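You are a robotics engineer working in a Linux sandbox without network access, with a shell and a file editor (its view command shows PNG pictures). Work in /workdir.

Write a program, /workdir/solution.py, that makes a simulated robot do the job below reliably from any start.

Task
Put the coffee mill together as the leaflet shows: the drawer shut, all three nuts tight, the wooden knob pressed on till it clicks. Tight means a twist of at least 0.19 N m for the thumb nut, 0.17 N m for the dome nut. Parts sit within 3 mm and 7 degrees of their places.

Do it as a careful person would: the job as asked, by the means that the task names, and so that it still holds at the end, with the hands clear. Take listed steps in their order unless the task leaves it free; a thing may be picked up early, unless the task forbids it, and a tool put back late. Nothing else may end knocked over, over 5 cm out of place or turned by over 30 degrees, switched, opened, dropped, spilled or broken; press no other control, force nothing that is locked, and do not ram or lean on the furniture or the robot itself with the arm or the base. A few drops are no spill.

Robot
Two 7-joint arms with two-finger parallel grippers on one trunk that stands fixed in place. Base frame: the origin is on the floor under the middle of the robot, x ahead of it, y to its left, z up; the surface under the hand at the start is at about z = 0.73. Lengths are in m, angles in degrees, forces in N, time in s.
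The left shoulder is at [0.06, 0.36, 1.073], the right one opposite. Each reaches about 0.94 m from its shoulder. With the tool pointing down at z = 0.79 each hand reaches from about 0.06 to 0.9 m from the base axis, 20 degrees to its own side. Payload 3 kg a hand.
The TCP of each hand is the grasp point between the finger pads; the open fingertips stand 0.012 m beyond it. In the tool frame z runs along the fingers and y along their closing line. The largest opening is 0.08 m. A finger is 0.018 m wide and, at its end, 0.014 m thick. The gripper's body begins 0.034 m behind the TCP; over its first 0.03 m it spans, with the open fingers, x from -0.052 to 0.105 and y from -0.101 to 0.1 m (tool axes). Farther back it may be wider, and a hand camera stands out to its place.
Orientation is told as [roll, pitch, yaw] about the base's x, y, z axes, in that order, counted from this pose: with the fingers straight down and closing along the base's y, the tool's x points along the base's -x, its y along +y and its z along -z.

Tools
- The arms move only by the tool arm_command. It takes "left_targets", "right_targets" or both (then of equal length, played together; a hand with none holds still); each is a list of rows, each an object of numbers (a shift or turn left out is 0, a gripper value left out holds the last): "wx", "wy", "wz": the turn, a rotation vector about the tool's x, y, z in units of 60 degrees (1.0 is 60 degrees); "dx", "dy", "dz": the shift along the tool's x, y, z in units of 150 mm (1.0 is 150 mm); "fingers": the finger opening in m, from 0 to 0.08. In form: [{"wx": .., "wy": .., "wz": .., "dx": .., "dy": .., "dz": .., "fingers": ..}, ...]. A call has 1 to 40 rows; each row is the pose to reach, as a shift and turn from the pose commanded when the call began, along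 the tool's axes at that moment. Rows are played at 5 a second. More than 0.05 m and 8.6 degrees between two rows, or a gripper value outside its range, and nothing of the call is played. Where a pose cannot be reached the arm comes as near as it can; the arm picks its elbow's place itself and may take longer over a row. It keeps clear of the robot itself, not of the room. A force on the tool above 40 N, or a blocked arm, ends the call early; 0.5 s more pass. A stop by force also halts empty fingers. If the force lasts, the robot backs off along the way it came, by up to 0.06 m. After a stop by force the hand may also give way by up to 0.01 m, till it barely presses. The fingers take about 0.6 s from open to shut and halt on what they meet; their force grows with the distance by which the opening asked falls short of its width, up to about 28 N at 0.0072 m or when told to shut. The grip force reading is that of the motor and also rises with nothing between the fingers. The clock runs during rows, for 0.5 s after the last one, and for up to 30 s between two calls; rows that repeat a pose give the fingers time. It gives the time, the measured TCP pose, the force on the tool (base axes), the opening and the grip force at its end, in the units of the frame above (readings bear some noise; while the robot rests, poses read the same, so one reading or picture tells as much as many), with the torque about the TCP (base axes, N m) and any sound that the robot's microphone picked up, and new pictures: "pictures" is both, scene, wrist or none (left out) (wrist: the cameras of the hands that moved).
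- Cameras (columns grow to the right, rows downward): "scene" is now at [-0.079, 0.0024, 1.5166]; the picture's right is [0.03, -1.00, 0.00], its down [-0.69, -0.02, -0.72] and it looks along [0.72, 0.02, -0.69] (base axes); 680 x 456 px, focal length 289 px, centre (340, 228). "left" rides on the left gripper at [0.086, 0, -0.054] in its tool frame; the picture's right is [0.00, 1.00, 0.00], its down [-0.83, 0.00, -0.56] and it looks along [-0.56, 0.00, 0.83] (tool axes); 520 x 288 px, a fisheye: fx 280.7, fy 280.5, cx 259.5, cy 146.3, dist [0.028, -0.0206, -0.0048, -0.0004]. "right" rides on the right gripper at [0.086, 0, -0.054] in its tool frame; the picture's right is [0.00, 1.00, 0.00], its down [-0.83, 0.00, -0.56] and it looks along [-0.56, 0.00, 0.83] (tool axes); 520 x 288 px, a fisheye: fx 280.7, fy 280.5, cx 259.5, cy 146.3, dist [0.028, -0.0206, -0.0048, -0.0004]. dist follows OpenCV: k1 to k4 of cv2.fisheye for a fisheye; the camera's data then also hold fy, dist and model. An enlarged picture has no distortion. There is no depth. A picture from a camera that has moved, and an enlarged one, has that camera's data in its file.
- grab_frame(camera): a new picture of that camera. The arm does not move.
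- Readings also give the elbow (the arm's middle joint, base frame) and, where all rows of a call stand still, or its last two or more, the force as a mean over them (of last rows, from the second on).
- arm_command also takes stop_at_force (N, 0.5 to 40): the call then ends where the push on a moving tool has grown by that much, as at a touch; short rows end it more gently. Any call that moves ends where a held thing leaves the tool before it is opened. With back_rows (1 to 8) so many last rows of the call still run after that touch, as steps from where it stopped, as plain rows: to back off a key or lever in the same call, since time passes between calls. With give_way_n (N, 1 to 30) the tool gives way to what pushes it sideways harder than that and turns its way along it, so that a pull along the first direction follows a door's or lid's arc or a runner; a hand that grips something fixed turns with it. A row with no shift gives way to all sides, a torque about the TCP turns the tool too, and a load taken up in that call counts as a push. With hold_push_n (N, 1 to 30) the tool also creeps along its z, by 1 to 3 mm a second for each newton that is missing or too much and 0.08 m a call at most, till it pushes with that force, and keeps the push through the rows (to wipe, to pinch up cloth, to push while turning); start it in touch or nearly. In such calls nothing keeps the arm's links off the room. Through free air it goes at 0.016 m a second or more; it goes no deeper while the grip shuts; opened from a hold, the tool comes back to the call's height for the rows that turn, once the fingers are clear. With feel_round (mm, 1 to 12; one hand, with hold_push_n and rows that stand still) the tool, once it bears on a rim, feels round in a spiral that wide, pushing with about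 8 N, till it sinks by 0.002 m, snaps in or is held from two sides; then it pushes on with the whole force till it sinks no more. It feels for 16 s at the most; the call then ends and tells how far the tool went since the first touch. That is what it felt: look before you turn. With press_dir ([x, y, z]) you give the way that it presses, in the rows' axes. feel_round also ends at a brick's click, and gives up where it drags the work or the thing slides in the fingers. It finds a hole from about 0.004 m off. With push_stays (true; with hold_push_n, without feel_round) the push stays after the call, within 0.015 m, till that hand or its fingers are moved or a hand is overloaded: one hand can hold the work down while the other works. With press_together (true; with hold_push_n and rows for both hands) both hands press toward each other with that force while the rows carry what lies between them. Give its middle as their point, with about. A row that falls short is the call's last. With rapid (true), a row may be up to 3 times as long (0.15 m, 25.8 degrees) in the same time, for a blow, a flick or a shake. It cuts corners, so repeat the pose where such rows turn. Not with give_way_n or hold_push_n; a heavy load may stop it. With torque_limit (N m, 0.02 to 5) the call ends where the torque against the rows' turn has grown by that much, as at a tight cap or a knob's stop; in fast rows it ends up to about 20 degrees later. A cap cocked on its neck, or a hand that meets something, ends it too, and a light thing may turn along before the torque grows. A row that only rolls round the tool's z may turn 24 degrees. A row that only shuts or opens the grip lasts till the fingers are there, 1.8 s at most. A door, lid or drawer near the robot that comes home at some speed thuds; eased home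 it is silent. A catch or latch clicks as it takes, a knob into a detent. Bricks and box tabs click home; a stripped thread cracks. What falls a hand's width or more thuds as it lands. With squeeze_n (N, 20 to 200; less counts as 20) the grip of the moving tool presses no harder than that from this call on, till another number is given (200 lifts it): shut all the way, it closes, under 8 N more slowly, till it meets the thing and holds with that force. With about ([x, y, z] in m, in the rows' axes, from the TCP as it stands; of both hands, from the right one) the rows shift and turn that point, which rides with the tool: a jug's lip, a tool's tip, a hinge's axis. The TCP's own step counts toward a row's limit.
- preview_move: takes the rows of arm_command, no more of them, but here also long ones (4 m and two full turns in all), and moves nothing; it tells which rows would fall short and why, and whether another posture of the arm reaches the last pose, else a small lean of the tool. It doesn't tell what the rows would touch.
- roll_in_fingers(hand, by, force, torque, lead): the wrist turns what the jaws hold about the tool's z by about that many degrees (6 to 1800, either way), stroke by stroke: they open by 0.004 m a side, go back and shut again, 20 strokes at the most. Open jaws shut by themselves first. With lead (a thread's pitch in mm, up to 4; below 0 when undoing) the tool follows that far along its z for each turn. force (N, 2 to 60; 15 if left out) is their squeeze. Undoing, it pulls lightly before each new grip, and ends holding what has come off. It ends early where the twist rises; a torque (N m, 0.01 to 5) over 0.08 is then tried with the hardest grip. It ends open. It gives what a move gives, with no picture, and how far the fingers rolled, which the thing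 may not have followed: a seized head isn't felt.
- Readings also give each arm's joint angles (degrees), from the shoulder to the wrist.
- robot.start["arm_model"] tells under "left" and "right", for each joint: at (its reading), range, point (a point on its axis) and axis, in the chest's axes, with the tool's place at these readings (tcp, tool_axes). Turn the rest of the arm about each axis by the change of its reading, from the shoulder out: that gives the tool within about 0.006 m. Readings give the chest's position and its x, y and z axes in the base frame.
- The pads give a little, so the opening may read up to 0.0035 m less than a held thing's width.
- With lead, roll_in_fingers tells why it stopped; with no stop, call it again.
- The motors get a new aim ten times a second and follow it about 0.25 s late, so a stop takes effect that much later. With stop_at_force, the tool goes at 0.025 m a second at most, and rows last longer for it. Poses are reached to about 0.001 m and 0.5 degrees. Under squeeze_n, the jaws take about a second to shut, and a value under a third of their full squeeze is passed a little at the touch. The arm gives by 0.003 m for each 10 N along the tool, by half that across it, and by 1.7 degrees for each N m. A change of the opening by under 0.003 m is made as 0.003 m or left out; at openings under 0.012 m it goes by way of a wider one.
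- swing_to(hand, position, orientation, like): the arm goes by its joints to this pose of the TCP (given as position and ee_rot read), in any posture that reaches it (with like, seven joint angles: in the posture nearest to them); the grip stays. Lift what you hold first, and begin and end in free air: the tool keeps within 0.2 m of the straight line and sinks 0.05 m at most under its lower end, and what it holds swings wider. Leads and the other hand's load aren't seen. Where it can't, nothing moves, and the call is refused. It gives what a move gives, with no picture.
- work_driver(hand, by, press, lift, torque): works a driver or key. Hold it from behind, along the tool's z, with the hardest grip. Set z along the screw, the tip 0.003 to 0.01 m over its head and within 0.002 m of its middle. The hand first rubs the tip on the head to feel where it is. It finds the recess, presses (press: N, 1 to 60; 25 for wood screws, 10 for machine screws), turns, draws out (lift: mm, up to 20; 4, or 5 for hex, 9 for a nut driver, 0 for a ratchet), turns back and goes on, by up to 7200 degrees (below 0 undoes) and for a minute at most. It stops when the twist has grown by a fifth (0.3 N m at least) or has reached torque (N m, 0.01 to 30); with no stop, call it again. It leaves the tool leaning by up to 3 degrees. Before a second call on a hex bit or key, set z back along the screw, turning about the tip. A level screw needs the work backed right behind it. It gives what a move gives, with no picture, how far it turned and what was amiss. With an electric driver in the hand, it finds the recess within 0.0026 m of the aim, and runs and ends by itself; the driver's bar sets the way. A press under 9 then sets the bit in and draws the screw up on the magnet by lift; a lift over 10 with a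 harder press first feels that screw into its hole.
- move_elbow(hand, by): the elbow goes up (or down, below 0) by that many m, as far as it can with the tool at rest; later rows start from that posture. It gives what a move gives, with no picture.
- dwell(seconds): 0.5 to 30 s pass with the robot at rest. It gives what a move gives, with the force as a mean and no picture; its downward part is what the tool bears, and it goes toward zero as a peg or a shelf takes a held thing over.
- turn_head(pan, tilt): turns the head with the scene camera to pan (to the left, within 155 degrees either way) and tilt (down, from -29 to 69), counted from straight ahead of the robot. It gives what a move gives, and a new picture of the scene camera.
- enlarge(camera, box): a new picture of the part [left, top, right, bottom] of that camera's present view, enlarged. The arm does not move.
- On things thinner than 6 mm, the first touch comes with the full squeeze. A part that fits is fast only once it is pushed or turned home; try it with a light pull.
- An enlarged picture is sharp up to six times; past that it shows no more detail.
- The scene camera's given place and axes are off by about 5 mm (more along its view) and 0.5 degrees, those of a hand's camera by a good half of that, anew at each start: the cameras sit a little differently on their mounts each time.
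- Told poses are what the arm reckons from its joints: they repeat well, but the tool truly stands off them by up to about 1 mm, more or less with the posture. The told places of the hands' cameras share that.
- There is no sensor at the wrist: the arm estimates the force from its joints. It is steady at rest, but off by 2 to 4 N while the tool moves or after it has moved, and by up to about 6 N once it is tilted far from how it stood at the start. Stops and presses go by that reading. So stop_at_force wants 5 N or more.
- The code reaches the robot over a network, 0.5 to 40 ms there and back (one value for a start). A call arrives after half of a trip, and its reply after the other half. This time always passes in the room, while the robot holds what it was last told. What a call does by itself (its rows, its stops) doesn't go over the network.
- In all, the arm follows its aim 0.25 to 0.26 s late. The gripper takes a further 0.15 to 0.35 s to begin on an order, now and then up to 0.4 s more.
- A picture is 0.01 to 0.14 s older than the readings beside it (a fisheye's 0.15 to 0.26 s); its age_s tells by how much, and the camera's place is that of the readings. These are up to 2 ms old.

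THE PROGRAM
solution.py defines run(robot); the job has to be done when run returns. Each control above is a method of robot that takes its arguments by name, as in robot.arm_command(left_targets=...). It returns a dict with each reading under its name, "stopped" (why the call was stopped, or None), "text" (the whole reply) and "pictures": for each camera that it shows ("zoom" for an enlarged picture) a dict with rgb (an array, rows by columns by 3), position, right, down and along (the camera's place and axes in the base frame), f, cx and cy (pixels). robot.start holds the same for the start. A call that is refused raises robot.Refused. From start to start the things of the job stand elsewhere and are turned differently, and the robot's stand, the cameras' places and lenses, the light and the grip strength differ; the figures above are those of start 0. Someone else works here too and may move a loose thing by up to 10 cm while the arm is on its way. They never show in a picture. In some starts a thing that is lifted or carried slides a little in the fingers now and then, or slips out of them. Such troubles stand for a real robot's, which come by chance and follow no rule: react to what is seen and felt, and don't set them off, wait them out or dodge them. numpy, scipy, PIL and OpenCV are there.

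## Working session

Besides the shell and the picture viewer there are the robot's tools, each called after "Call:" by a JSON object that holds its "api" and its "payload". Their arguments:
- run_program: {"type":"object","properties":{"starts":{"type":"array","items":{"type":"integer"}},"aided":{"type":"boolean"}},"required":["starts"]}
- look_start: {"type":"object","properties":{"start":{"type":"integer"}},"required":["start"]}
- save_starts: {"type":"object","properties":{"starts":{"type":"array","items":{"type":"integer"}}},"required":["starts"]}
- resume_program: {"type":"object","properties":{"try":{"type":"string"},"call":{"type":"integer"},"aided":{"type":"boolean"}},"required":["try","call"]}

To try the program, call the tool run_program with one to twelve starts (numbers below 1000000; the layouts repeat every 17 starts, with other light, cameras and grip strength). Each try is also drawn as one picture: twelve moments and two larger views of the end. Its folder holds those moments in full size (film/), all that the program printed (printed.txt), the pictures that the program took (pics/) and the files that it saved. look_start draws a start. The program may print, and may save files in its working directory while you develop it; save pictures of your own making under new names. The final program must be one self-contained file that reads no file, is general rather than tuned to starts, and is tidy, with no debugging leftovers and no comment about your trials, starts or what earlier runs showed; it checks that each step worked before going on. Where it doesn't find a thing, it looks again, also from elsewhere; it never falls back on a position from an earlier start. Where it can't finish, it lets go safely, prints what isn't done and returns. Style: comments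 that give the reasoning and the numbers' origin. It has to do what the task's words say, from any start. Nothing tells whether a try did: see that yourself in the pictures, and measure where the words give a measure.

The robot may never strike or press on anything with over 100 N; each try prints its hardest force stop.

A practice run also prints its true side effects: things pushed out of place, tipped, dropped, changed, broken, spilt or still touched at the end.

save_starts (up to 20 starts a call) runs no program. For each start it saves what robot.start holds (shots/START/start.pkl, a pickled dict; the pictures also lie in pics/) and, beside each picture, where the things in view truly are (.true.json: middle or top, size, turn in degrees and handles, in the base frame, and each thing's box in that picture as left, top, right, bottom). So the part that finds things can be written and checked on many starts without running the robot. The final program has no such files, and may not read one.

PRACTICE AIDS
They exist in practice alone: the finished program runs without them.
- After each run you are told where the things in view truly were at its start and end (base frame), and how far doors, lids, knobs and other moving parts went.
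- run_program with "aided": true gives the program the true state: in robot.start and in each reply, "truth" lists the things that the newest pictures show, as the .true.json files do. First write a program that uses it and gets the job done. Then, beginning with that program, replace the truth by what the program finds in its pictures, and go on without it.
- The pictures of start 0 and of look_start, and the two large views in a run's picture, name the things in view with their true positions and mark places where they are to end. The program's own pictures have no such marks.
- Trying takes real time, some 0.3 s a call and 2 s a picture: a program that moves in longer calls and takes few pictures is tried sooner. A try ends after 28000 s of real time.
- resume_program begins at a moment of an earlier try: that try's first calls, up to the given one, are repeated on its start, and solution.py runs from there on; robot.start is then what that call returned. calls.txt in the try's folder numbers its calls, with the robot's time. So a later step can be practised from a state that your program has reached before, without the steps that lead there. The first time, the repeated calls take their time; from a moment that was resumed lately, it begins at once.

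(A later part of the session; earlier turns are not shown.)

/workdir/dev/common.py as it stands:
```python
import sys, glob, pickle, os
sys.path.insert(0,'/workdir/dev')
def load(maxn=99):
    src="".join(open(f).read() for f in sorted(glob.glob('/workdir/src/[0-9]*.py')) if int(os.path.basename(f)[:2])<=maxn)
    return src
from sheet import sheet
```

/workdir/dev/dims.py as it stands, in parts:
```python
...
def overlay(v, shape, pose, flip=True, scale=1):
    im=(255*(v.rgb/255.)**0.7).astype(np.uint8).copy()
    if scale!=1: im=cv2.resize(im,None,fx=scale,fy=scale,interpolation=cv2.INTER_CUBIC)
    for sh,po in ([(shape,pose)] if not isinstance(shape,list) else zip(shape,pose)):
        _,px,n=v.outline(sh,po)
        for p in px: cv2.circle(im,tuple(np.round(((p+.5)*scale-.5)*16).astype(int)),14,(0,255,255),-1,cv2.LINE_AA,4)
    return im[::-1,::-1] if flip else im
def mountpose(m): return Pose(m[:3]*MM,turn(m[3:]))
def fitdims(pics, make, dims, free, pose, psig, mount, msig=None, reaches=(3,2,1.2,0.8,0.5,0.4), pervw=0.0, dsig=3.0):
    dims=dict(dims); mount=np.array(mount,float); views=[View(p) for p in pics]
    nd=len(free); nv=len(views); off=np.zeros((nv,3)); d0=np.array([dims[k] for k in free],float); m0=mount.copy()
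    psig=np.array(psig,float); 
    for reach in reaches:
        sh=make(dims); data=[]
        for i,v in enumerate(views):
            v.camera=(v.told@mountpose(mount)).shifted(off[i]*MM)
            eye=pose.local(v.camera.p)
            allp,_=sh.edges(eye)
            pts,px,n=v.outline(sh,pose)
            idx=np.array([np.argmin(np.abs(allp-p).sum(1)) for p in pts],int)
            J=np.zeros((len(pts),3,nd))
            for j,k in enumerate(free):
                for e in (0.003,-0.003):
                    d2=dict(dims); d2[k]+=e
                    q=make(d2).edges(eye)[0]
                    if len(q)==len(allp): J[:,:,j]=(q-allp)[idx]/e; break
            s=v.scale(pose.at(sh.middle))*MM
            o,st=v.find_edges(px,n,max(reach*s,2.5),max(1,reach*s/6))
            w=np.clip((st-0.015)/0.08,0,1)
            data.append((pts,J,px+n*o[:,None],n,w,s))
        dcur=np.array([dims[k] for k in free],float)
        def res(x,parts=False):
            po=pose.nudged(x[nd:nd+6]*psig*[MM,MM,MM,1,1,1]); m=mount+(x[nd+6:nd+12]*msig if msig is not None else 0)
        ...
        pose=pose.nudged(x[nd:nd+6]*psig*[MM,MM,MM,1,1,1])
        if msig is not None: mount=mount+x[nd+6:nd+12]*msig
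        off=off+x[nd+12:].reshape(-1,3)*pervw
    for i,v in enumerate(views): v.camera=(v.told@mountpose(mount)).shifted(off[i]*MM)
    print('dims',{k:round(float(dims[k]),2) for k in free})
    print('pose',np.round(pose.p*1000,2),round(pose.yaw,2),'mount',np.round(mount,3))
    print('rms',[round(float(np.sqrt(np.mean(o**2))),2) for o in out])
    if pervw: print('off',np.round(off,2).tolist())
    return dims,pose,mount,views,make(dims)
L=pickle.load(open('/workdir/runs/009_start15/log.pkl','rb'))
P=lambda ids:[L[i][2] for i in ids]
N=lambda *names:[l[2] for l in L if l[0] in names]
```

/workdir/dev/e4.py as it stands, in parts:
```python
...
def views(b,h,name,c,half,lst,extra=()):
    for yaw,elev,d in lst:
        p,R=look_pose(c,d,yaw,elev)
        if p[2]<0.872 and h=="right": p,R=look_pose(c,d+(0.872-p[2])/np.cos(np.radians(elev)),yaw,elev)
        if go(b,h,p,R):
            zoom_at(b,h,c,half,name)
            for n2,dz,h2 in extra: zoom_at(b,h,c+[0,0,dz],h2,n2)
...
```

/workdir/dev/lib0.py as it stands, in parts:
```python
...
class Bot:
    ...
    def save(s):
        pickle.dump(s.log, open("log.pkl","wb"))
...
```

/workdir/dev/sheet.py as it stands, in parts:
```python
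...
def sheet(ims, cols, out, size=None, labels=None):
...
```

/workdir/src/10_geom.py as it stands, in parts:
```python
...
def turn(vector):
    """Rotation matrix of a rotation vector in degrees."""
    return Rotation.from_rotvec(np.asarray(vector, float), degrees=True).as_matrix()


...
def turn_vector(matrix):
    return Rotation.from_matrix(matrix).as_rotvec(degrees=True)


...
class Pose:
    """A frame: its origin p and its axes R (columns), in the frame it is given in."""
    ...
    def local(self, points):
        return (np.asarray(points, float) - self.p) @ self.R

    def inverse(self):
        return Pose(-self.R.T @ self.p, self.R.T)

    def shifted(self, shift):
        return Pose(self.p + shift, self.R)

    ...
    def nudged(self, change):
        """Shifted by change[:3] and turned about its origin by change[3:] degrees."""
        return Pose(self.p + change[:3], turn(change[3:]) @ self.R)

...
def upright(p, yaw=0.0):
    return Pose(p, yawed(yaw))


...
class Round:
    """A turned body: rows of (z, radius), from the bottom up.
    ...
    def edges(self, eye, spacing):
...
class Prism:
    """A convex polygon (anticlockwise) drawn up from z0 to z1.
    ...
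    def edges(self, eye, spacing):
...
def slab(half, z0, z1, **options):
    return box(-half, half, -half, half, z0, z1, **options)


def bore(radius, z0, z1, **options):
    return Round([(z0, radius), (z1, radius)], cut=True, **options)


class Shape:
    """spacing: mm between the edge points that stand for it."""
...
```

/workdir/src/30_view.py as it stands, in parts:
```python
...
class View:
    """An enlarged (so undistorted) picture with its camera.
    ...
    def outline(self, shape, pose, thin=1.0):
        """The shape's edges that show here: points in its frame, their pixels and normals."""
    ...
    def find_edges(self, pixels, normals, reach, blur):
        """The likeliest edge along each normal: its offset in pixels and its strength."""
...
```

View /workdir/pics/a.png

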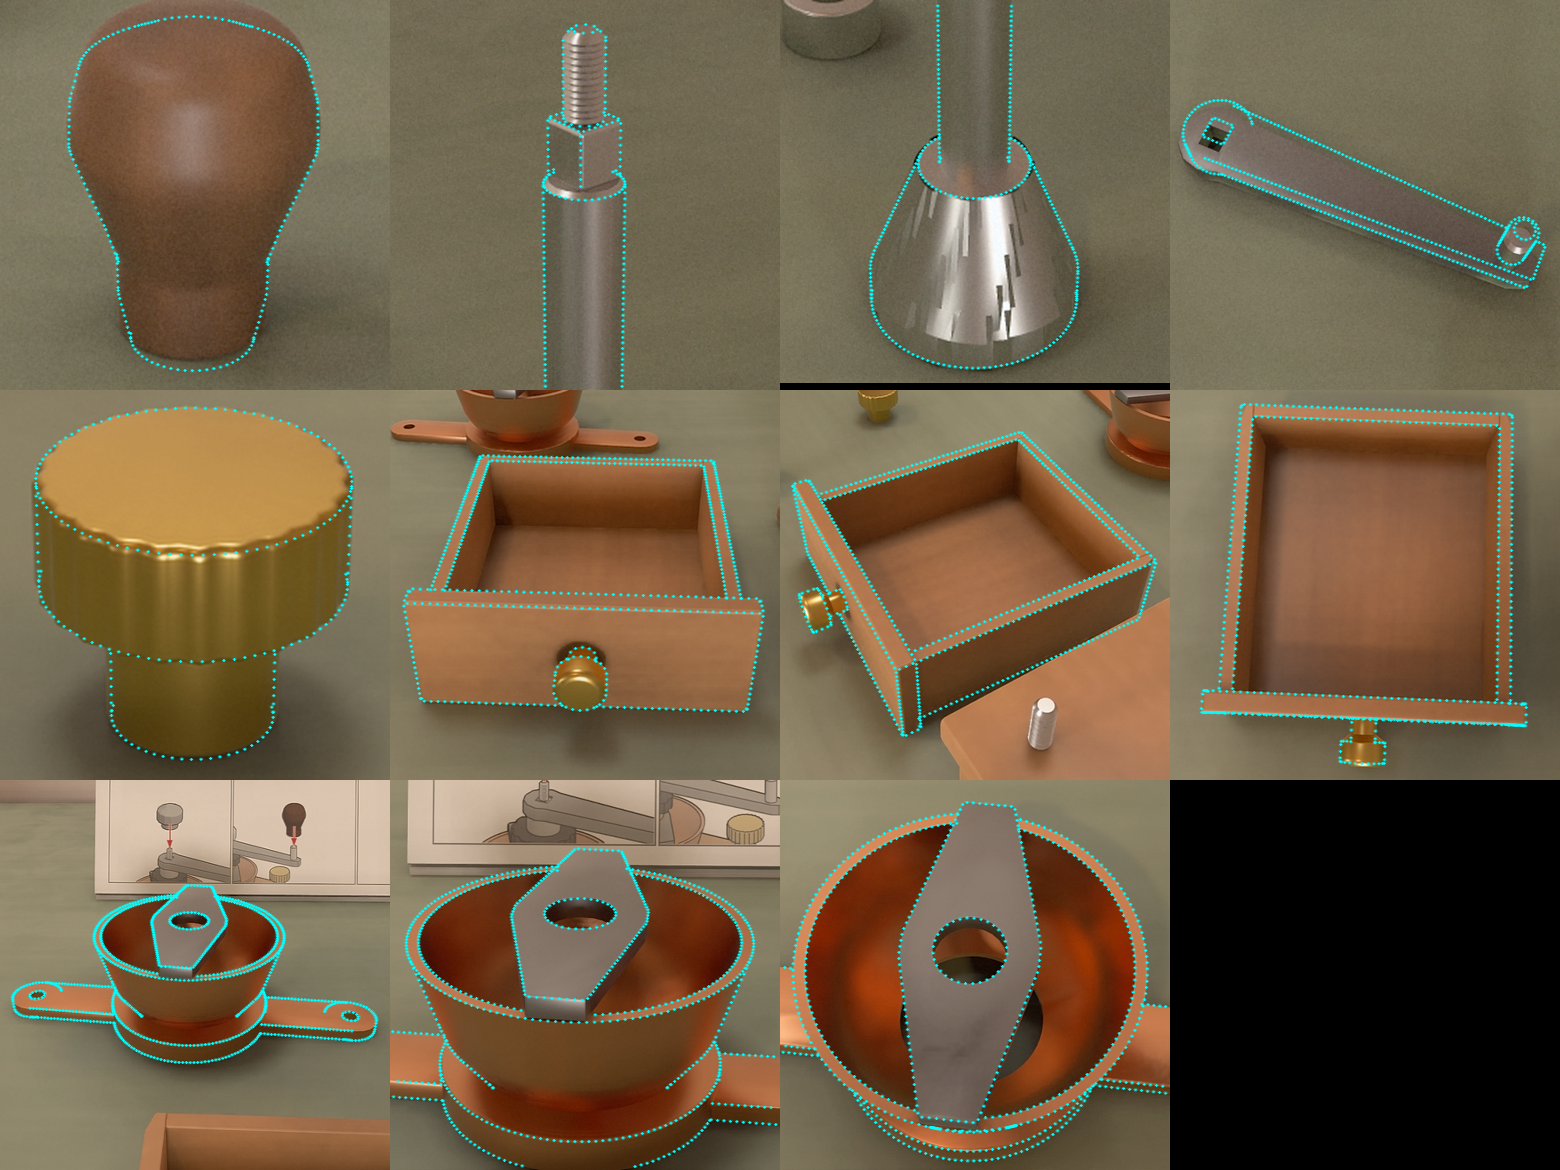

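```bash
cd /workdir/dev; cat > m6.py <<'EOF'
from dims import *
R0=np.diag([-1.,1,-1])
def tool(r,h): return Pose(r[h+'_position'],Rotation.from_euler('xyz',r[h+'_ee_rot'],degrees=True).as_matrix()@R0)
for h in ('right','left'):
    E=[tool(l[3],h).inverse()@View(l[2]).told for l in L if l[1]==h]
    print(h,np.mean([e.p for e in E],0)*1000,np.std([e.p for e in E],0)*1000,np.mean([turn_vector(e.R) for e in E],0),np.std([turn_vector(E[0].R.T@e.R) for e in E],0))
ims=[]
for l in L:
    if l[0]!='fingers': continue
    h=l[1]; g=l[3][h+'_finger_gap']*500
    m=np.array([0.1,0.1,-1.7,0.03,0.1,-0.1]) if h=='right' else np.load('mL.npy')
    v=View(l[2],mountpose(m))
    sh=Shape(1,*[box(-8.75,8.75,*sorted([k*g,k*(g+7.6)]),-5.6,12.2) for k in (1,-1)])
    if h=='right' and l[2]['f']<800 or h=='right' and g<1 or h=='left' and g<1 and l[2]['f']>800: ims.append(overlay(v,sh,tool(l[3],h)))
    print(h,g,l[2]['f'])
sheet(ims,3,'/workdir/pics/a.png')
EOF
python3 m6.py
```

```text
right [ 86.0894279   -0.36469485 -54.57956883] [0.26078991 0.20847113 0.16887671] [-26.74028909 -26.80910354  87.09636456] [0.03961573 0.0344966  0.02983546]
left [ 86.16295968   0.2148355  -55.42062263] [0.42093454 0.17339676 0.22441044] [-26.74247137 -26.81262667  87.10628522] [0.04254992 0.03129768 0.02599989]
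right 40.099999999999994 400.4
right 25.1 400.4
right 12.55 400.4
right 12.55 1099.8
right 0.0 400.4
right 0.0 1099.8
left 12.35 400.4
left 12.35 1099.8
left 0.0 400.4
left 0.0 1099.8
left 25.1 400.4
left 40.099999999999994 400.4
```

View /workdir/pics/a.png

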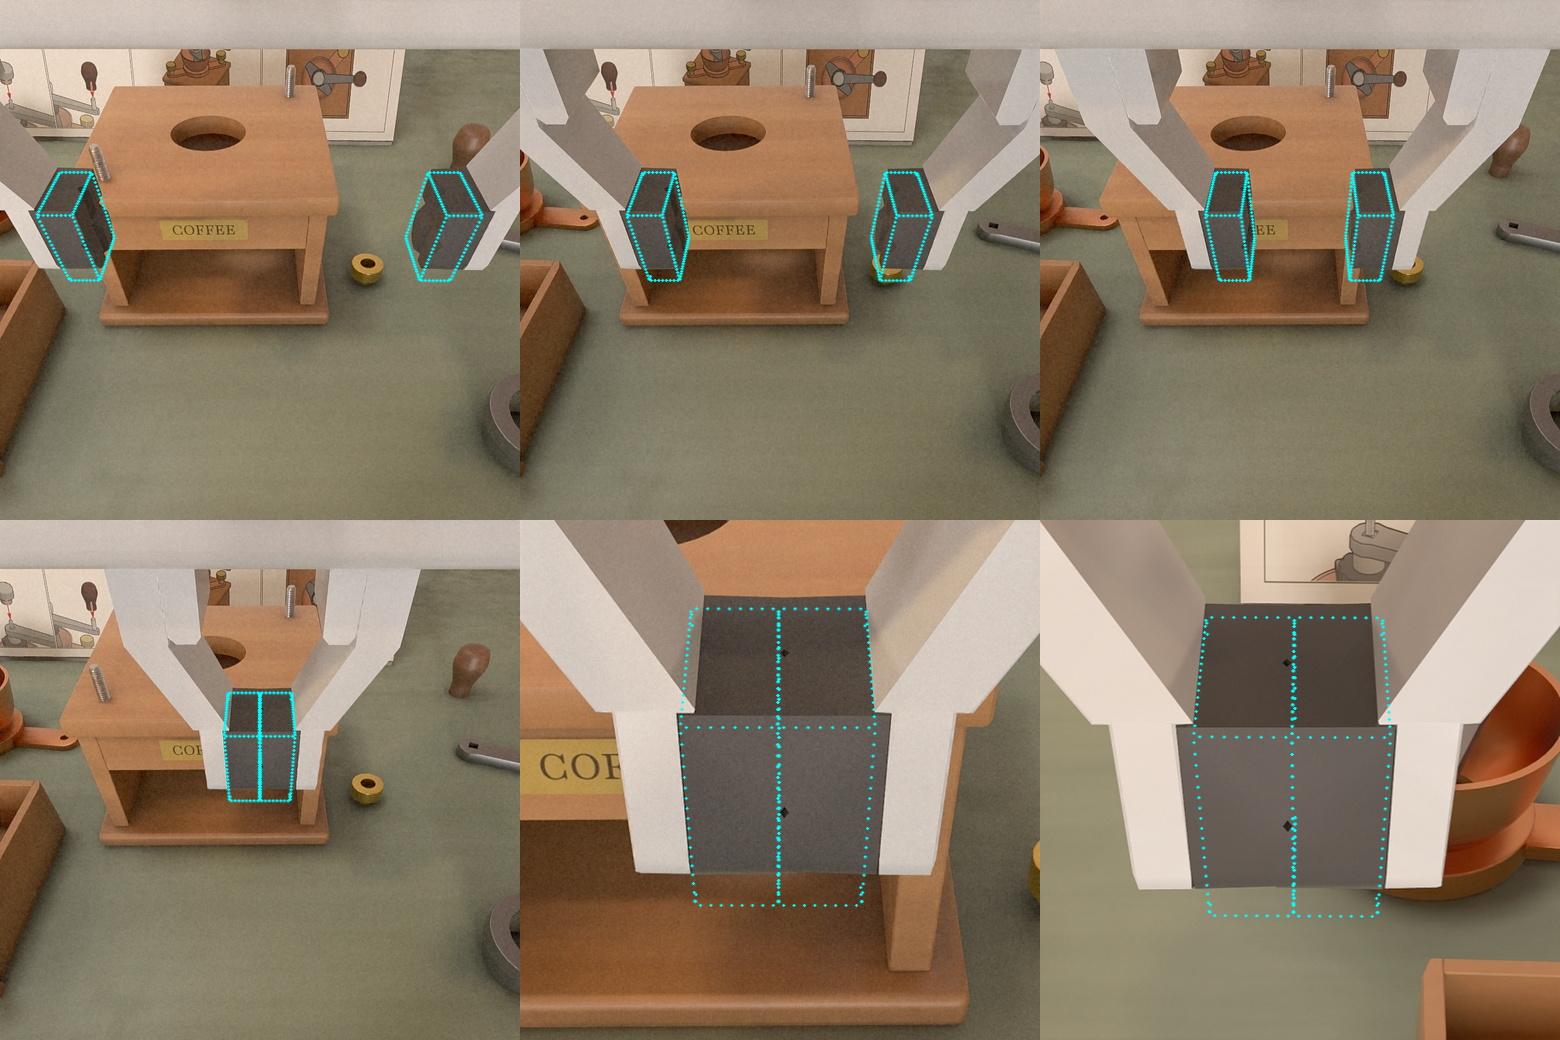

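```bash
cd /workdir/dev; cat > m7.py <<'EOF'
from dims import *
R0=np.diag([-1.,1,-1])
def tool(r,h): return Pose(r[h+'_position'],Rotation.from_euler('xyz',r[h+'_ee_rot'],degrees=True).as_matrix()@R0)
for run in ('009_start15','008_start15','005_start0'):
  L=pickle.load(open(f'/workdir/runs/{run}/log.pkl','rb'))
  for h in ('right','left'):
    A=[];b=[];rows=[]
    for l in L:
        if l[1]!=h: continue
        T=tool(l[3],h); d=(View(l[2]).told.p-T.p)*1000
        A.append(np.c_[T.R,np.eye(3)]); b.append(d); rows.append((T,d))
    if not A: continue
    A=np.vstack(A);b=np.concatenate(b)
    x=np.linalg.lstsq(A,b,rcond=None)[0]; print(run,h,np.round(x,2),np.std(A@x-b).round(3))
    if run[2]=='9' and h=='right':
        for T,d in rows[4::4]: print(np.round(T.p,3),np.round(turn_vector(T.R@R0.T)),np.round(d-T.R@[86,0,-54],2))
EOF
python3 m7.py
```

```text
009_start15 right [ 8.614e+01 -6.000e-02 -5.419e+01 -8.000e-02 -3.600e-01  4.200e-01] 0.156
[ 0.62 -0.02  0.87] [ 0.  0. -0.] [-0.1  -0.65  0.7 ]
[ 0.612 -0.126  0.872] [  0.   0. -60.] [-0.09  0.04  0.55]
[ 0.549 -0.159  0.936] [0. 0. 0.] [-0.29 -0.06  0.65]
[ 0.638 -0.052  0.962] [-0.  0. 60.] [-0.31 -0.53  0.7 ]
[ 0.531 -0.     0.934] [  0. -24.   0.] [-0.45 -0.24  0.32]
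[ 0.649 -0.     0.971] [ 0. 14. -0.] [-0.25 -0.22  0.48]
[ 0.594 -0.218  0.872] [ -4. -20. -20.] [-0.09 -0.58  0.74]
[ 0.688 -0.258  0.872] [ -9. -13. -70.] [-0.13 -0.02  0.68]
[ 0.778 -0.338  0.873] [-0.  9. -0.] [ 0.03 -0.53  0.58]
[ 0.782 -0.224  0.876] [-0. 12. -0.] [-0.35 -0.45  0.65]
[ 0.556 -0.287  0.9  ] [ -6. -23. -29.] [-0.15 -0.31  0.3 ]
[ 0.612 -0.246  0.905] [-13. -18. -69.] [-0.02 -0.05  0.78]
009_start15 left [ 8.620e+01  3.000e-02 -5.386e+01 -1.000e-01  2.300e-01  1.610e+00] 0.18
008_start15 right [ 8.621e+01  1.000e-02 -5.434e+01 -7.000e-02 -4.400e-01  2.200e-01] 0.134
005_start0 right [ 8.618e+01 -1.550e+00 -5.416e+01 -6.000e-02  1.860e+00  3.200e-01] 0.134
005_start0 left [ 86.24 -21.59 -54.32   0.09  21.41   0.82] 0.126
```

```bash
cd /workdir/dev; python3 - <<'EOF'
s=open('dims.py').read()
s=s.replace("L=pickle.load(open('/workdir/runs/009_start15/log.pkl','rb'))",'''R0=np.diag([-1.,1,-1])
EYE=Pose([.0862,0,-.0542],turn([-26.741,-26.81,87.1]))
def tool(r,h): return Pose(r[h+'_position'],Rotation.from_euler('xyz',r[h+'_ee_rot'],degrees=True).as_matrix()@R0)
def loadlog(run):
    L=pickle.load(open(f'/workdir/runs/{run}/log.pkl','rb'))
    for l in L:
        if l[1]!='scene':
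            c=tool(l[3],l[1])@EYE
            l[2].update(position=c.p,right=c.R[:,0],down=c.R[:,1],along=c.R[:,2])
    return L
L=loadlog('009_start15')''')
s=s.replace("sh=make(dims); data=[]","data=[]").replace("            v.camera=(v.told@mountpose(mount)).shifted(off[i]*MM)\n            eye","            mk=(lambda d:make(d,i)) if make.__code__.co_argcount==2 else make; sh=mk(dims)\n            v.camera=(v.told@mountpose(mount)).shifted(off[i]*MM)\n            eye").replace("q=make(d2)","q=mk(d2)").replace("views,make(dims)","views,mk(dims)")
open('dims.py','w').write(s)
EOF
cat > m8.py <<'EOF'
from dims import *
MS=np.array([3,3,3,.3,.3,.3])
L8=loadlog('008_start15')
mk=lambda d:Shape(1.5,Round([(0,d['r']),(d['z'],d['r']),(d['z'],d['R']),(24,d['R'])],rims=[3]),bore(d['ri'],0,24,rims=[1]))
D=dict(R=26.85,ri=17.8,z=16,r=21)
d,pose,mR,vs,sh=fitdims(N('ring burr')+[L8[i][2] for i in [2,5,8,11,14,17,20,21,22,23]],mk,D,['R','ri'],upright([0.631,-0.160,0.73]),[5,5,3,0,0,0],np.zeros(6),MS,reaches=(3,2,1.2,0.8,0.5,.4))
def case(d): return Shape(3,
  slab(d['B'],0.6,7,show='b'), slab(d['W'],10,d['zt'],show='u'), slab(d['T'],d['zt'],d['Ht'],show='bt'),
  box(-d['W'],d['W']-8,-d['o'],d['o'],10,d['zo'],cut=True,show='tu',sides=[0,3]),
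  bore(d['rh'],d['zt'],d['H'],rims=[1]),
  Round([(d['H'],d['rs']),(d['zs']-1,d['rs']),(d['zs'],2)],at=(-d['s'],d['s']),rims=[2]),Round([(d['H'],d['rs']),(d['zs']-1,d['rs']),(d['zs'],2)],at=(d['s'],-d['s']),rims=[2]))
D=dict(B=73.5,W=65,zt=77,T=69,H=86,Ht=85.4,o=55.3,zo=54,rh=22,rs=3,zs=101,s=50)
d,pose,m,vs,sh=fitdims(N('mill case','hole'),case,D,[k for k in D if k not in('H',)],upright([0.6695,-0.001,0.73],1),[5,5,3,0,0,2],mR,MS,reaches=(3,2,1.5,1.2,0.8,.8,.6))
nut=lambda d:Shape(.8,Round([(0,d['r']),(d['z'],d['r']),(d['z'],d['R']),(22,d['R'])],rims=[0,2,3]))
d,pose,mL,vs,sh=fitdims(N('thumb nut'),nut,dict(r=6.7,z=12.5,R=12.3),['r','z','R'],upright([0.6055,0.2977,0.73]),[5,5,3,0,0,0],np.load('mL.npy'),MS,reaches=(3,2,1.2,0.8,0.5,.4))
ims=[]
for h,m in (('right',mR),('left',mL)):
    F=[l for l in L if l[0]=='fingers' and l[1]==h]
    pics=[dict(l[2],position=EYE.p,right=EYE.R[:,0],down=EYE.R[:,1],along=EYE.R[:,2]) for l in F]
    def pads(d,i):
        g=F[i][3][h+'_finger_gap']*500
        return Shape(.7,*[b for k in (1,-1) for b in (Prism([(d['xf'],k*(g+1.5)),(d['xf'],k*(g+d['t'])),(d['xb'],k*(g+d['t'])),(d['xb'],k*(g+1.5))][::k],d['z0'],d['z1'],show='b',sides=[2 if k>0 else 0]),
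              Prism([(d['xf'],k*(g+1.5)),(d['xf'],k*(g+d['t'])),(5,k*(g+d['t'])),(5,k*(g+1.5))][::k],d['z0'],d['z1'],show='bt',sides=[0 if k>0 else 2]),
              Prism([(d['xf'],k*(g+d['t'])),(5,k*(g+d['t'])),(5,k*(g+5))],d['z0'],d['z1'],show='u',sides=[0]))])
    d,pose,m2,vs,sh=fitdims(pics,pads,dict(xf=8.75,xb=-8.75,t=8.4,z0=-7,z1=8.7),['xf','xb','t','z0','z1'],Pose(),[0,1,0,0,0,0],m,None,reaches=(1.5,1.2,0.8,0.5,.4))
    ims+=[overlay(vs[i],pads(d,i),pose) for i in ((0,3) if h=='right' else (3,))]
np.save('mR.npy',mR); np.save('mL2.npy',mL)
sheet(ims,3,'/workdir/pics/a.png')
EOF
python3 m8.py
```

```text
dims {'R': 26.8, 'ri': 17.75}
pose [ 631.27 -159.96  730.08] 0.0 mount [-0.1    0.141 -0.573  0.032  0.169 -0.309]
rms [0.17, 0.2, 0.19, 0.16, 0.18, 0.17, 0.21, 0.17, 0.13, 0.15, 0.16, 0.13, 0.13, 0.13, 0.14, 0.15, 0.16]
dims {'B': 76.47, 'W': 66.92, 'zt': 76.77, 'T': 71.14, 'Ht': 84.86, 'o': 56.74, 'zo': 53.11, 'rh': 22.56, 'rs': 3.08, 'zs': 102.17, 's': 51.57}
pose [ 6.7003e+02 -1.0000e-01  7.3111e+02] 0.84 mount [  1.031   0.841 -10.482   0.062  -0.05    0.025]
rms [0.29, 0.05, 0.41, 0.16, 0.39, 0.11, 0.38, 0.2, 0.36, 0.29, 0.48, 0.18]
dims {'r': 6.92, 'z': 12.5, 'R': 12.39}
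pose [605.8  297.7  729.28] 0.0 mount [-1.668  1.581 -1.768 -0.194  0.277 -0.68 ]
rms [0.17, 0.16, 0.19, 0.17, 0.15, 0.17, 0.16]
dims {'xf': 10.47, 'xb': -6.54, 't': 8.09, 'z0': -6.71, 'z1': 8.12}
pose [0.   0.16 0.  ] 0.0 mount [-0.1    0.141 -0.573  0.032  0.169 -0.309]
rms [0.19, 0.23, 0.45, 0.08, 0.07, 0.06]
dims {'xf': 13.13, 'xb': -3.9, 't': 8.03, 'z0': -10.01, 'z1': 4.63}
pose [0.   0.21 0.  ] 0.0 mount [-1.668  1.581 -1.768 -0.194  0.277 -0.68 ]
rms [0.45, 0.2, 0.07, 0.07, 0.32, 0.48]
```

View /workdir/pics/a.png

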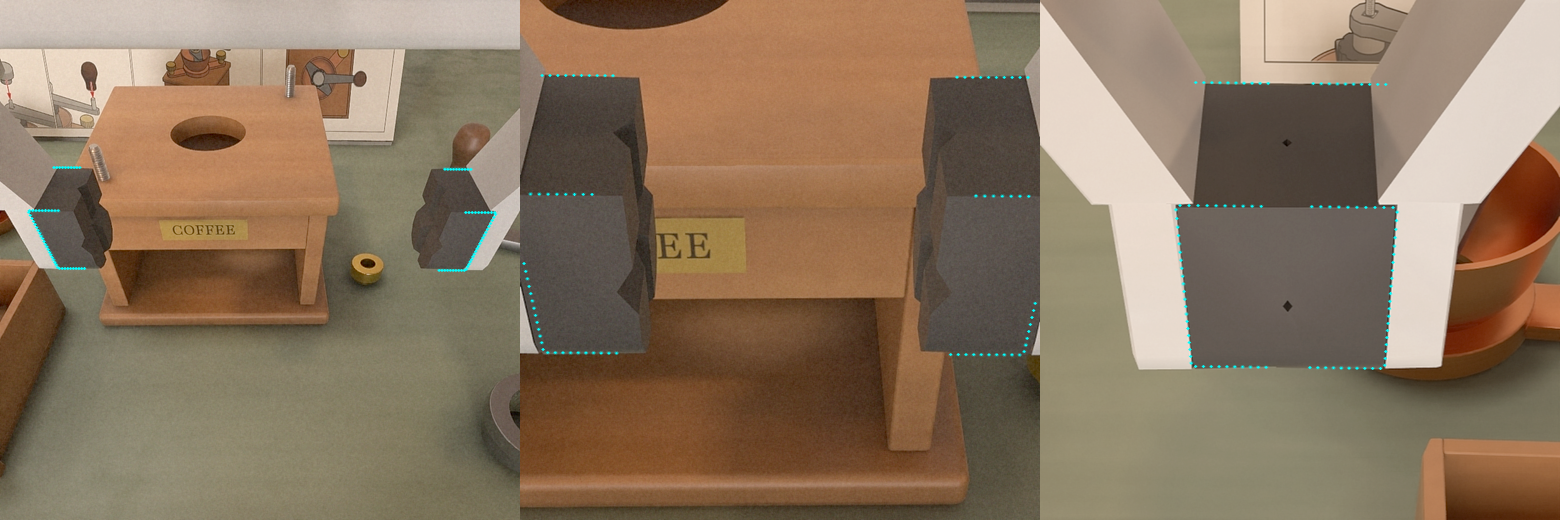

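```bash
cd /workdir/dev; cat > joint.py <<'EOF'
# joint adjustment of dimensions, poses and mounts (measuring tool)
from dims import *
class G:
    def __init__(s,key,pics,make,pose,psig,w=1.0,pv=0.15): s.key,s.make,s.pose,s.psig,s.w,s.pv=key,make,pose,np.array(psig,float),w,pv; s.views=[View(p) for p in pics]; s.off=np.zeros((len(pics),3))
    def shape(s,d,i): return s.make(d,i) if s.make.__code__.co_argcount==2 else s.make(d)
def joint(groups,dims,free,mounts,reaches,msig=(3,3,3,.4,.4,.4),dsig=2.0):
    keys=list(mounts); nd=len(free); nv=sum(len(g.views) for g in groups)
    n=nd+6*len(keys)+6*len(groups)+3*nv; d0=dict(dims)
    for reach in reaches:
        A=[];b=[];W=[];vi=0;tags=[]
        sig=np.r_[np.full(nd,dsig),np.tile(msig,len(keys)),np.concatenate([g.psig for g in groups]),np.concatenate([np.full(3*len(g.views),g.pv) for g in groups])]
        cur=np.r_[[dims[k]-d0[k] for k in free],np.concatenate([mounts[k] for k in keys]),np.zeros(6*len(groups)),np.concatenate([g.off.ravel() for g in groups])]
        for gi,g in enumerate(groups):
            for i,v in enumerate(g.views):
                v.camera=(v.told@mountpose(mounts[g.key])).shifted(g.off[i]*MM); sh=g.shape(dims,i); eye=g.pose.local(v.camera.p)
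                allp=sh.edges(eye)[0]; pts,px,nn=v.outline(sh,g.pose); vi+=1
                if len(pts)<5: continue
                idx=np.array([np.argmin(np.abs(allp-p).sum(1)) for p in pts],int)
                X=g.pose.at(pts); c=v.camera.local(X); s=v.f/c[:,2]*MM
                o,st=v.find_edges(px,nn,max(reach*s.mean(),2.5),max(1,reach*s.mean()/6))
                gc=np.c_[nn,-np.sum(nn*c[:,:2],1)/c[:,2]]; Gw=gc@v.camera.R.T
                J=np.zeros((len(pts),n)); used=Used(dims); g.shape(used,i)
                for j,k in enumerate(free):
                    if k not in used.seen: continue
                    for e in (0.003,-0.003):
                        q=g.shape(dict(dims,**{k:dims[k]+e}),i).edges(eye)[0]
                        if len(q)==len(allp): J[:,j]=np.sum(((q-allp)[idx]/e/MM)@g.pose.R.T*Gw,1); break
                a=nd+6*keys.index(g.key); J[:,a:a+3]=-gc; J[:,a+3:a+6]=-np.cross(c/MM,gc)*np.pi/180
                a=nd+6*len(keys)+6*gi; J[:,a:a+3]=Gw; J[:,a+3:a+6]=np.cross((X-g.pose.p)/MM,Gw)*np.pi/180
                a=nd+6*len(keys)+6*len(groups)+3*(vi-1); J[:,a:a+3]=-Gw
                A.append(J);b.append(o/s);W.append(np.clip((st-0.015)/0.08,0,1)*g.w*min(1,30/len(pts))/max(0.06,1.0/s.mean())**2); tags+=[gi]*len(pts)
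        A=np.vstack(A)*sig;b=np.concatenate(b);W=np.concatenate(W);x=np.zeros(n);pri=np.where(sig>0,cur/np.maximum(sig,1e-9),0)
        for it in range(8):
            r=A@x-b; w=W/(1+(r/max(.12,reach/4))**2)
            x=np.linalg.solve(A.T@(A*w[:,None])+np.eye(n),A.T@(w*b)-pri)
        x=x*sig
        for j,k in enumerate(free): dims[k]+=x[j]
        for j,k in enumerate(keys): mounts[k]=mounts[k]+x[nd+6*j:nd+6*j+6]
        a=nd+6*len(keys); o=a+6*len(groups)
        for g in groups:
            g.pose=g.pose.nudged(x[a:a+6]*[MM,MM,MM,1,1,1]); a+=6
            g.off+=x[o:o+3*len(g.views)].reshape(-1,3); o+=3*len(g.views)
    print({k:round(float(dims[k]),2) for k in free}); print({k:np.round(m,2).tolist() for k,m in mounts.items()})
    tags=np.array(tags)
    for gi,g in enumerate(groups): print(gi,np.round(g.pose.p*1000,2),round(g.pose.yaw,2),'med',np.median(abs(r[tags==gi])).round(3),'off',np.sqrt((g.off**2).mean()).round(2))
class Used(dict):
    def __init__(s,d): super().__init__(d); s.seen=set()
    def __getitem__(s,k): s.seen.add(k); return super().__getitem__(k)
def padmodel(d,g):
    out=[]
    for k in (1,-1):
        for x0,x1,show in ((d['xf']-3,d['xf'],'bt'),(d['xb'],d['xb']+3,'b')):
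            lo,hi=sorted([k*(g+2),k*(g+6.5)])
            out.append(box(x0,x1,lo,hi,d['z0'],d['z1'],show=show,sides=[1] if show=='bt' else [3]))
        out.append(Round([(0,.01),(d['z1']-d['z0'],.01)],rims=[],frame=Pose([d['xf'],k*(g+d['t']),d['z0']],turn([k*d['sl'],0,0]))))
    return Shape(.6,*out)
EOF
cat > m9.py <<'EOF'
from joint import *
L8=loadlog('008_start15')
ring=lambda d:Shape(1.5,Round([(0,21),(16,21),(16,d['R']),(24,d['R'])],rims=[3]),bore(d['ri'],0,24,rims=[1]))
def case(d): return Shape(3,
  slab(d['B'],0.6,7,show='b'), slab(d['W'],10,d['zt'],show='u'), slab(d['T'],d['zt'],d['Ht'],show='bt'),
  box(-d['W'],d['W']-8,-d['o'],d['o'],10,d['zo'],cut=True,show='tu',sides=[0,3]),
  bore(d['rh'],d['zt'],d['H'],rims=[1]),
  *[Round([(d['H'],d['rs']),(d['zs']-1,d['rs']),(d['zs'],2)],at=(-k*d['s'],k*d['s']),rims=[2]) for k in (1,-1)])
nut=lambda d:Shape(.8,Round([(0,d['nr']),(d['nz'],d['nr']),(d['nz'],d['nR']),(22,d['nR'])],rims=[0,2,3]))
def hopper(d): return Shape(1.5,Round([(0,34),(9,34),(9,24.7),(20,32.6),(24,33.8),(d['zr'],d['hR'])],rims=[5]),Round([(12,20),(d['zr'],d['Ri'])],cut=True,rims=[1]),
   box(-d['e'],d['e'],-70,70,0,d['ze'],show='bt',sides=[1,3]),*[Round([(0,d['e']),(d['ze'],d['e'])],at=(0,k*d['s']*2**.5),rims=[]) for k in (1,-1)],*[bore(d['erh'],0,d['ze'],at=(0,k*d['s']*2**.5),rims=[1]) for k in (1,-1)],
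   Prism([(-38.4,-6),(-3,-15.2),(3,-15.2),(38.4,-6),(38.4,6),(3,15.2),(-3,15.2),(-38.4,6)],d['zr'],d['hH'],show='t'),bore(d['rb'],d['zr'],d['hH'],rims=[1]))
def drawer(d): return Shape(2.5,box(0,d['L'],-d['dW'],d['dW'],0,d['dH'],sides=[0,1,2]),box(-d['dt'],0,-d['F'],d['F'],0,d['HF']),box(0,d['L']-5,-d['dW']+5,d['dW']-5,4,d['dH'],cut=True,show='t',sides=[0,1,2]))
D=dict(R=26.8,ri=17.8,B=73.5,W=65,zt=77,T=69,H=86,Ht=85.4,o=55.3,zo=54,rh=22,rs=3,zs=101,s=50,nr=6.8,nz=12.5,nR=12.3,xf=9.5,xb=-7.5,t=8.05,z0=-6.3,z1=8.7,sl=0,zr=42,hR=39,Ri=36.4,e=11,ze=5,erh=3.4,hH=47,rb=8,L=114.4,dW=54.4,dH=38.5,dt=8,F=59,HF=45.3)
def fing(h):
    F=[l for l in L if l[0]=='fingers' and l[1]==h]
    pics=[dict(l[2],position=EYE.p,right=EYE.R[:,0],down=EYE.R[:,1],along=EYE.R[:,2]) for l in F]
    return G(h,pics,lambda d,i:padmodel(d,F[i][3][h+'_finger_gap']*500),Pose(),[0]*6,pv=0.02)
S=[5,5,2,0,0,0]; SY=[5,5,2,0,0,2]
gs=[fing('right'),fing('left'),G('right',N('ring burr')+[L8[i][2] for i in [2,5,8,11,14,17,20,21,22,23]],ring,upright([0.6312,-0.160,0.73]),S),
    G('right',N('mill case','hole'),case,upright([0.6698,-0.0003,0.73],.9),SY),G('left',N('thumb nut'),nut,upright([0.6058,0.2977,0.73]),S),
    G('left',N('copper hopper','bowl'),hopper,upright([0.8325,0.2105,0.73],-6.4),SY),G('left',N('mill drawer'),drawer,upright([0.6164,0.1713,0.73],-2.1),SY)]
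M=dict(right=np.array([-.1,.1,-1,0,.15,-.1]),left=np.array([-1.7,1,0,-.3,.25,-.3]))
joint(gs,D,[k for k in D if k not in('s',)],M,(2,1.5,1,.8,.6,.5,.4))
pickle.dump(M,open('M15.pkl','wb'))
sheet([overlay(gs[g].views[i],gs[g].shape(D,i),gs[g].pose) for g,i in ((0,0),(1,3),(1,5))],3,'/workdir/pics/a.png')
EOF
time python3 m9.py
```

```text
{'R': 26.88, 'ri': 17.79, 'B': 73.13, 'W': 64.75, 'zt': 76.42, 'T': 68.86, 'H': 85.5, 'Ht': 84.56, 'o': 54.87, 'zo': 53.82, 'rh': 21.89, 'rs': 2.97, 'zs': 101.43, 'nr': 6.62, 'nz': 12.5, 'nR': 12.2, 'xf': 14.85, 'xb': -1.42, 't': 7.64, 'z0': -9.62, 'z1': 4.36, 'sl': -0.14, 'zr': 42.08, 'hR': 39.09, 'Ri': 36.45, 'e': 10.89, 'ze': 4.82, 'erh': 3.51, 'hH': 46.95, 'rb': 8.06, 'L': 114.13, 'dW': 54.34, 'dH': 38.01, 'dt': 7.9, 'F': 58.76, 'HF': 44.76}
{'right': [-0.21, -0.03, -1.07, -0.04, 0.21, -0.18], 'left': [-1.23, 1.47, 1.28, -0.24, 0.15, 0.0]}
0 [0. 0. 0.] 0.0 med 0.047 off 0.0
1 [0. 0. 0.] 0.0 med 0.045 off 0.0
2 [ 631.3  -159.92  730.27] 0.0 med 0.084 off 0.09
3 [ 6.7000e+02 -1.8000e-01  7.3033e+02] 1.18 med 0.144 off 0.08
4 [605.84 297.63 729.17] 0.0 med 0.104 off 0.1
5 [832.44 210.42 729.48] -6.77 med 0.066 off 0.07
6 [616.11 171.24 730.28] -2.43 med 0.108 off 0.03
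real	0m16.763s
user	0m23.447s
sys	0m0.991s
```

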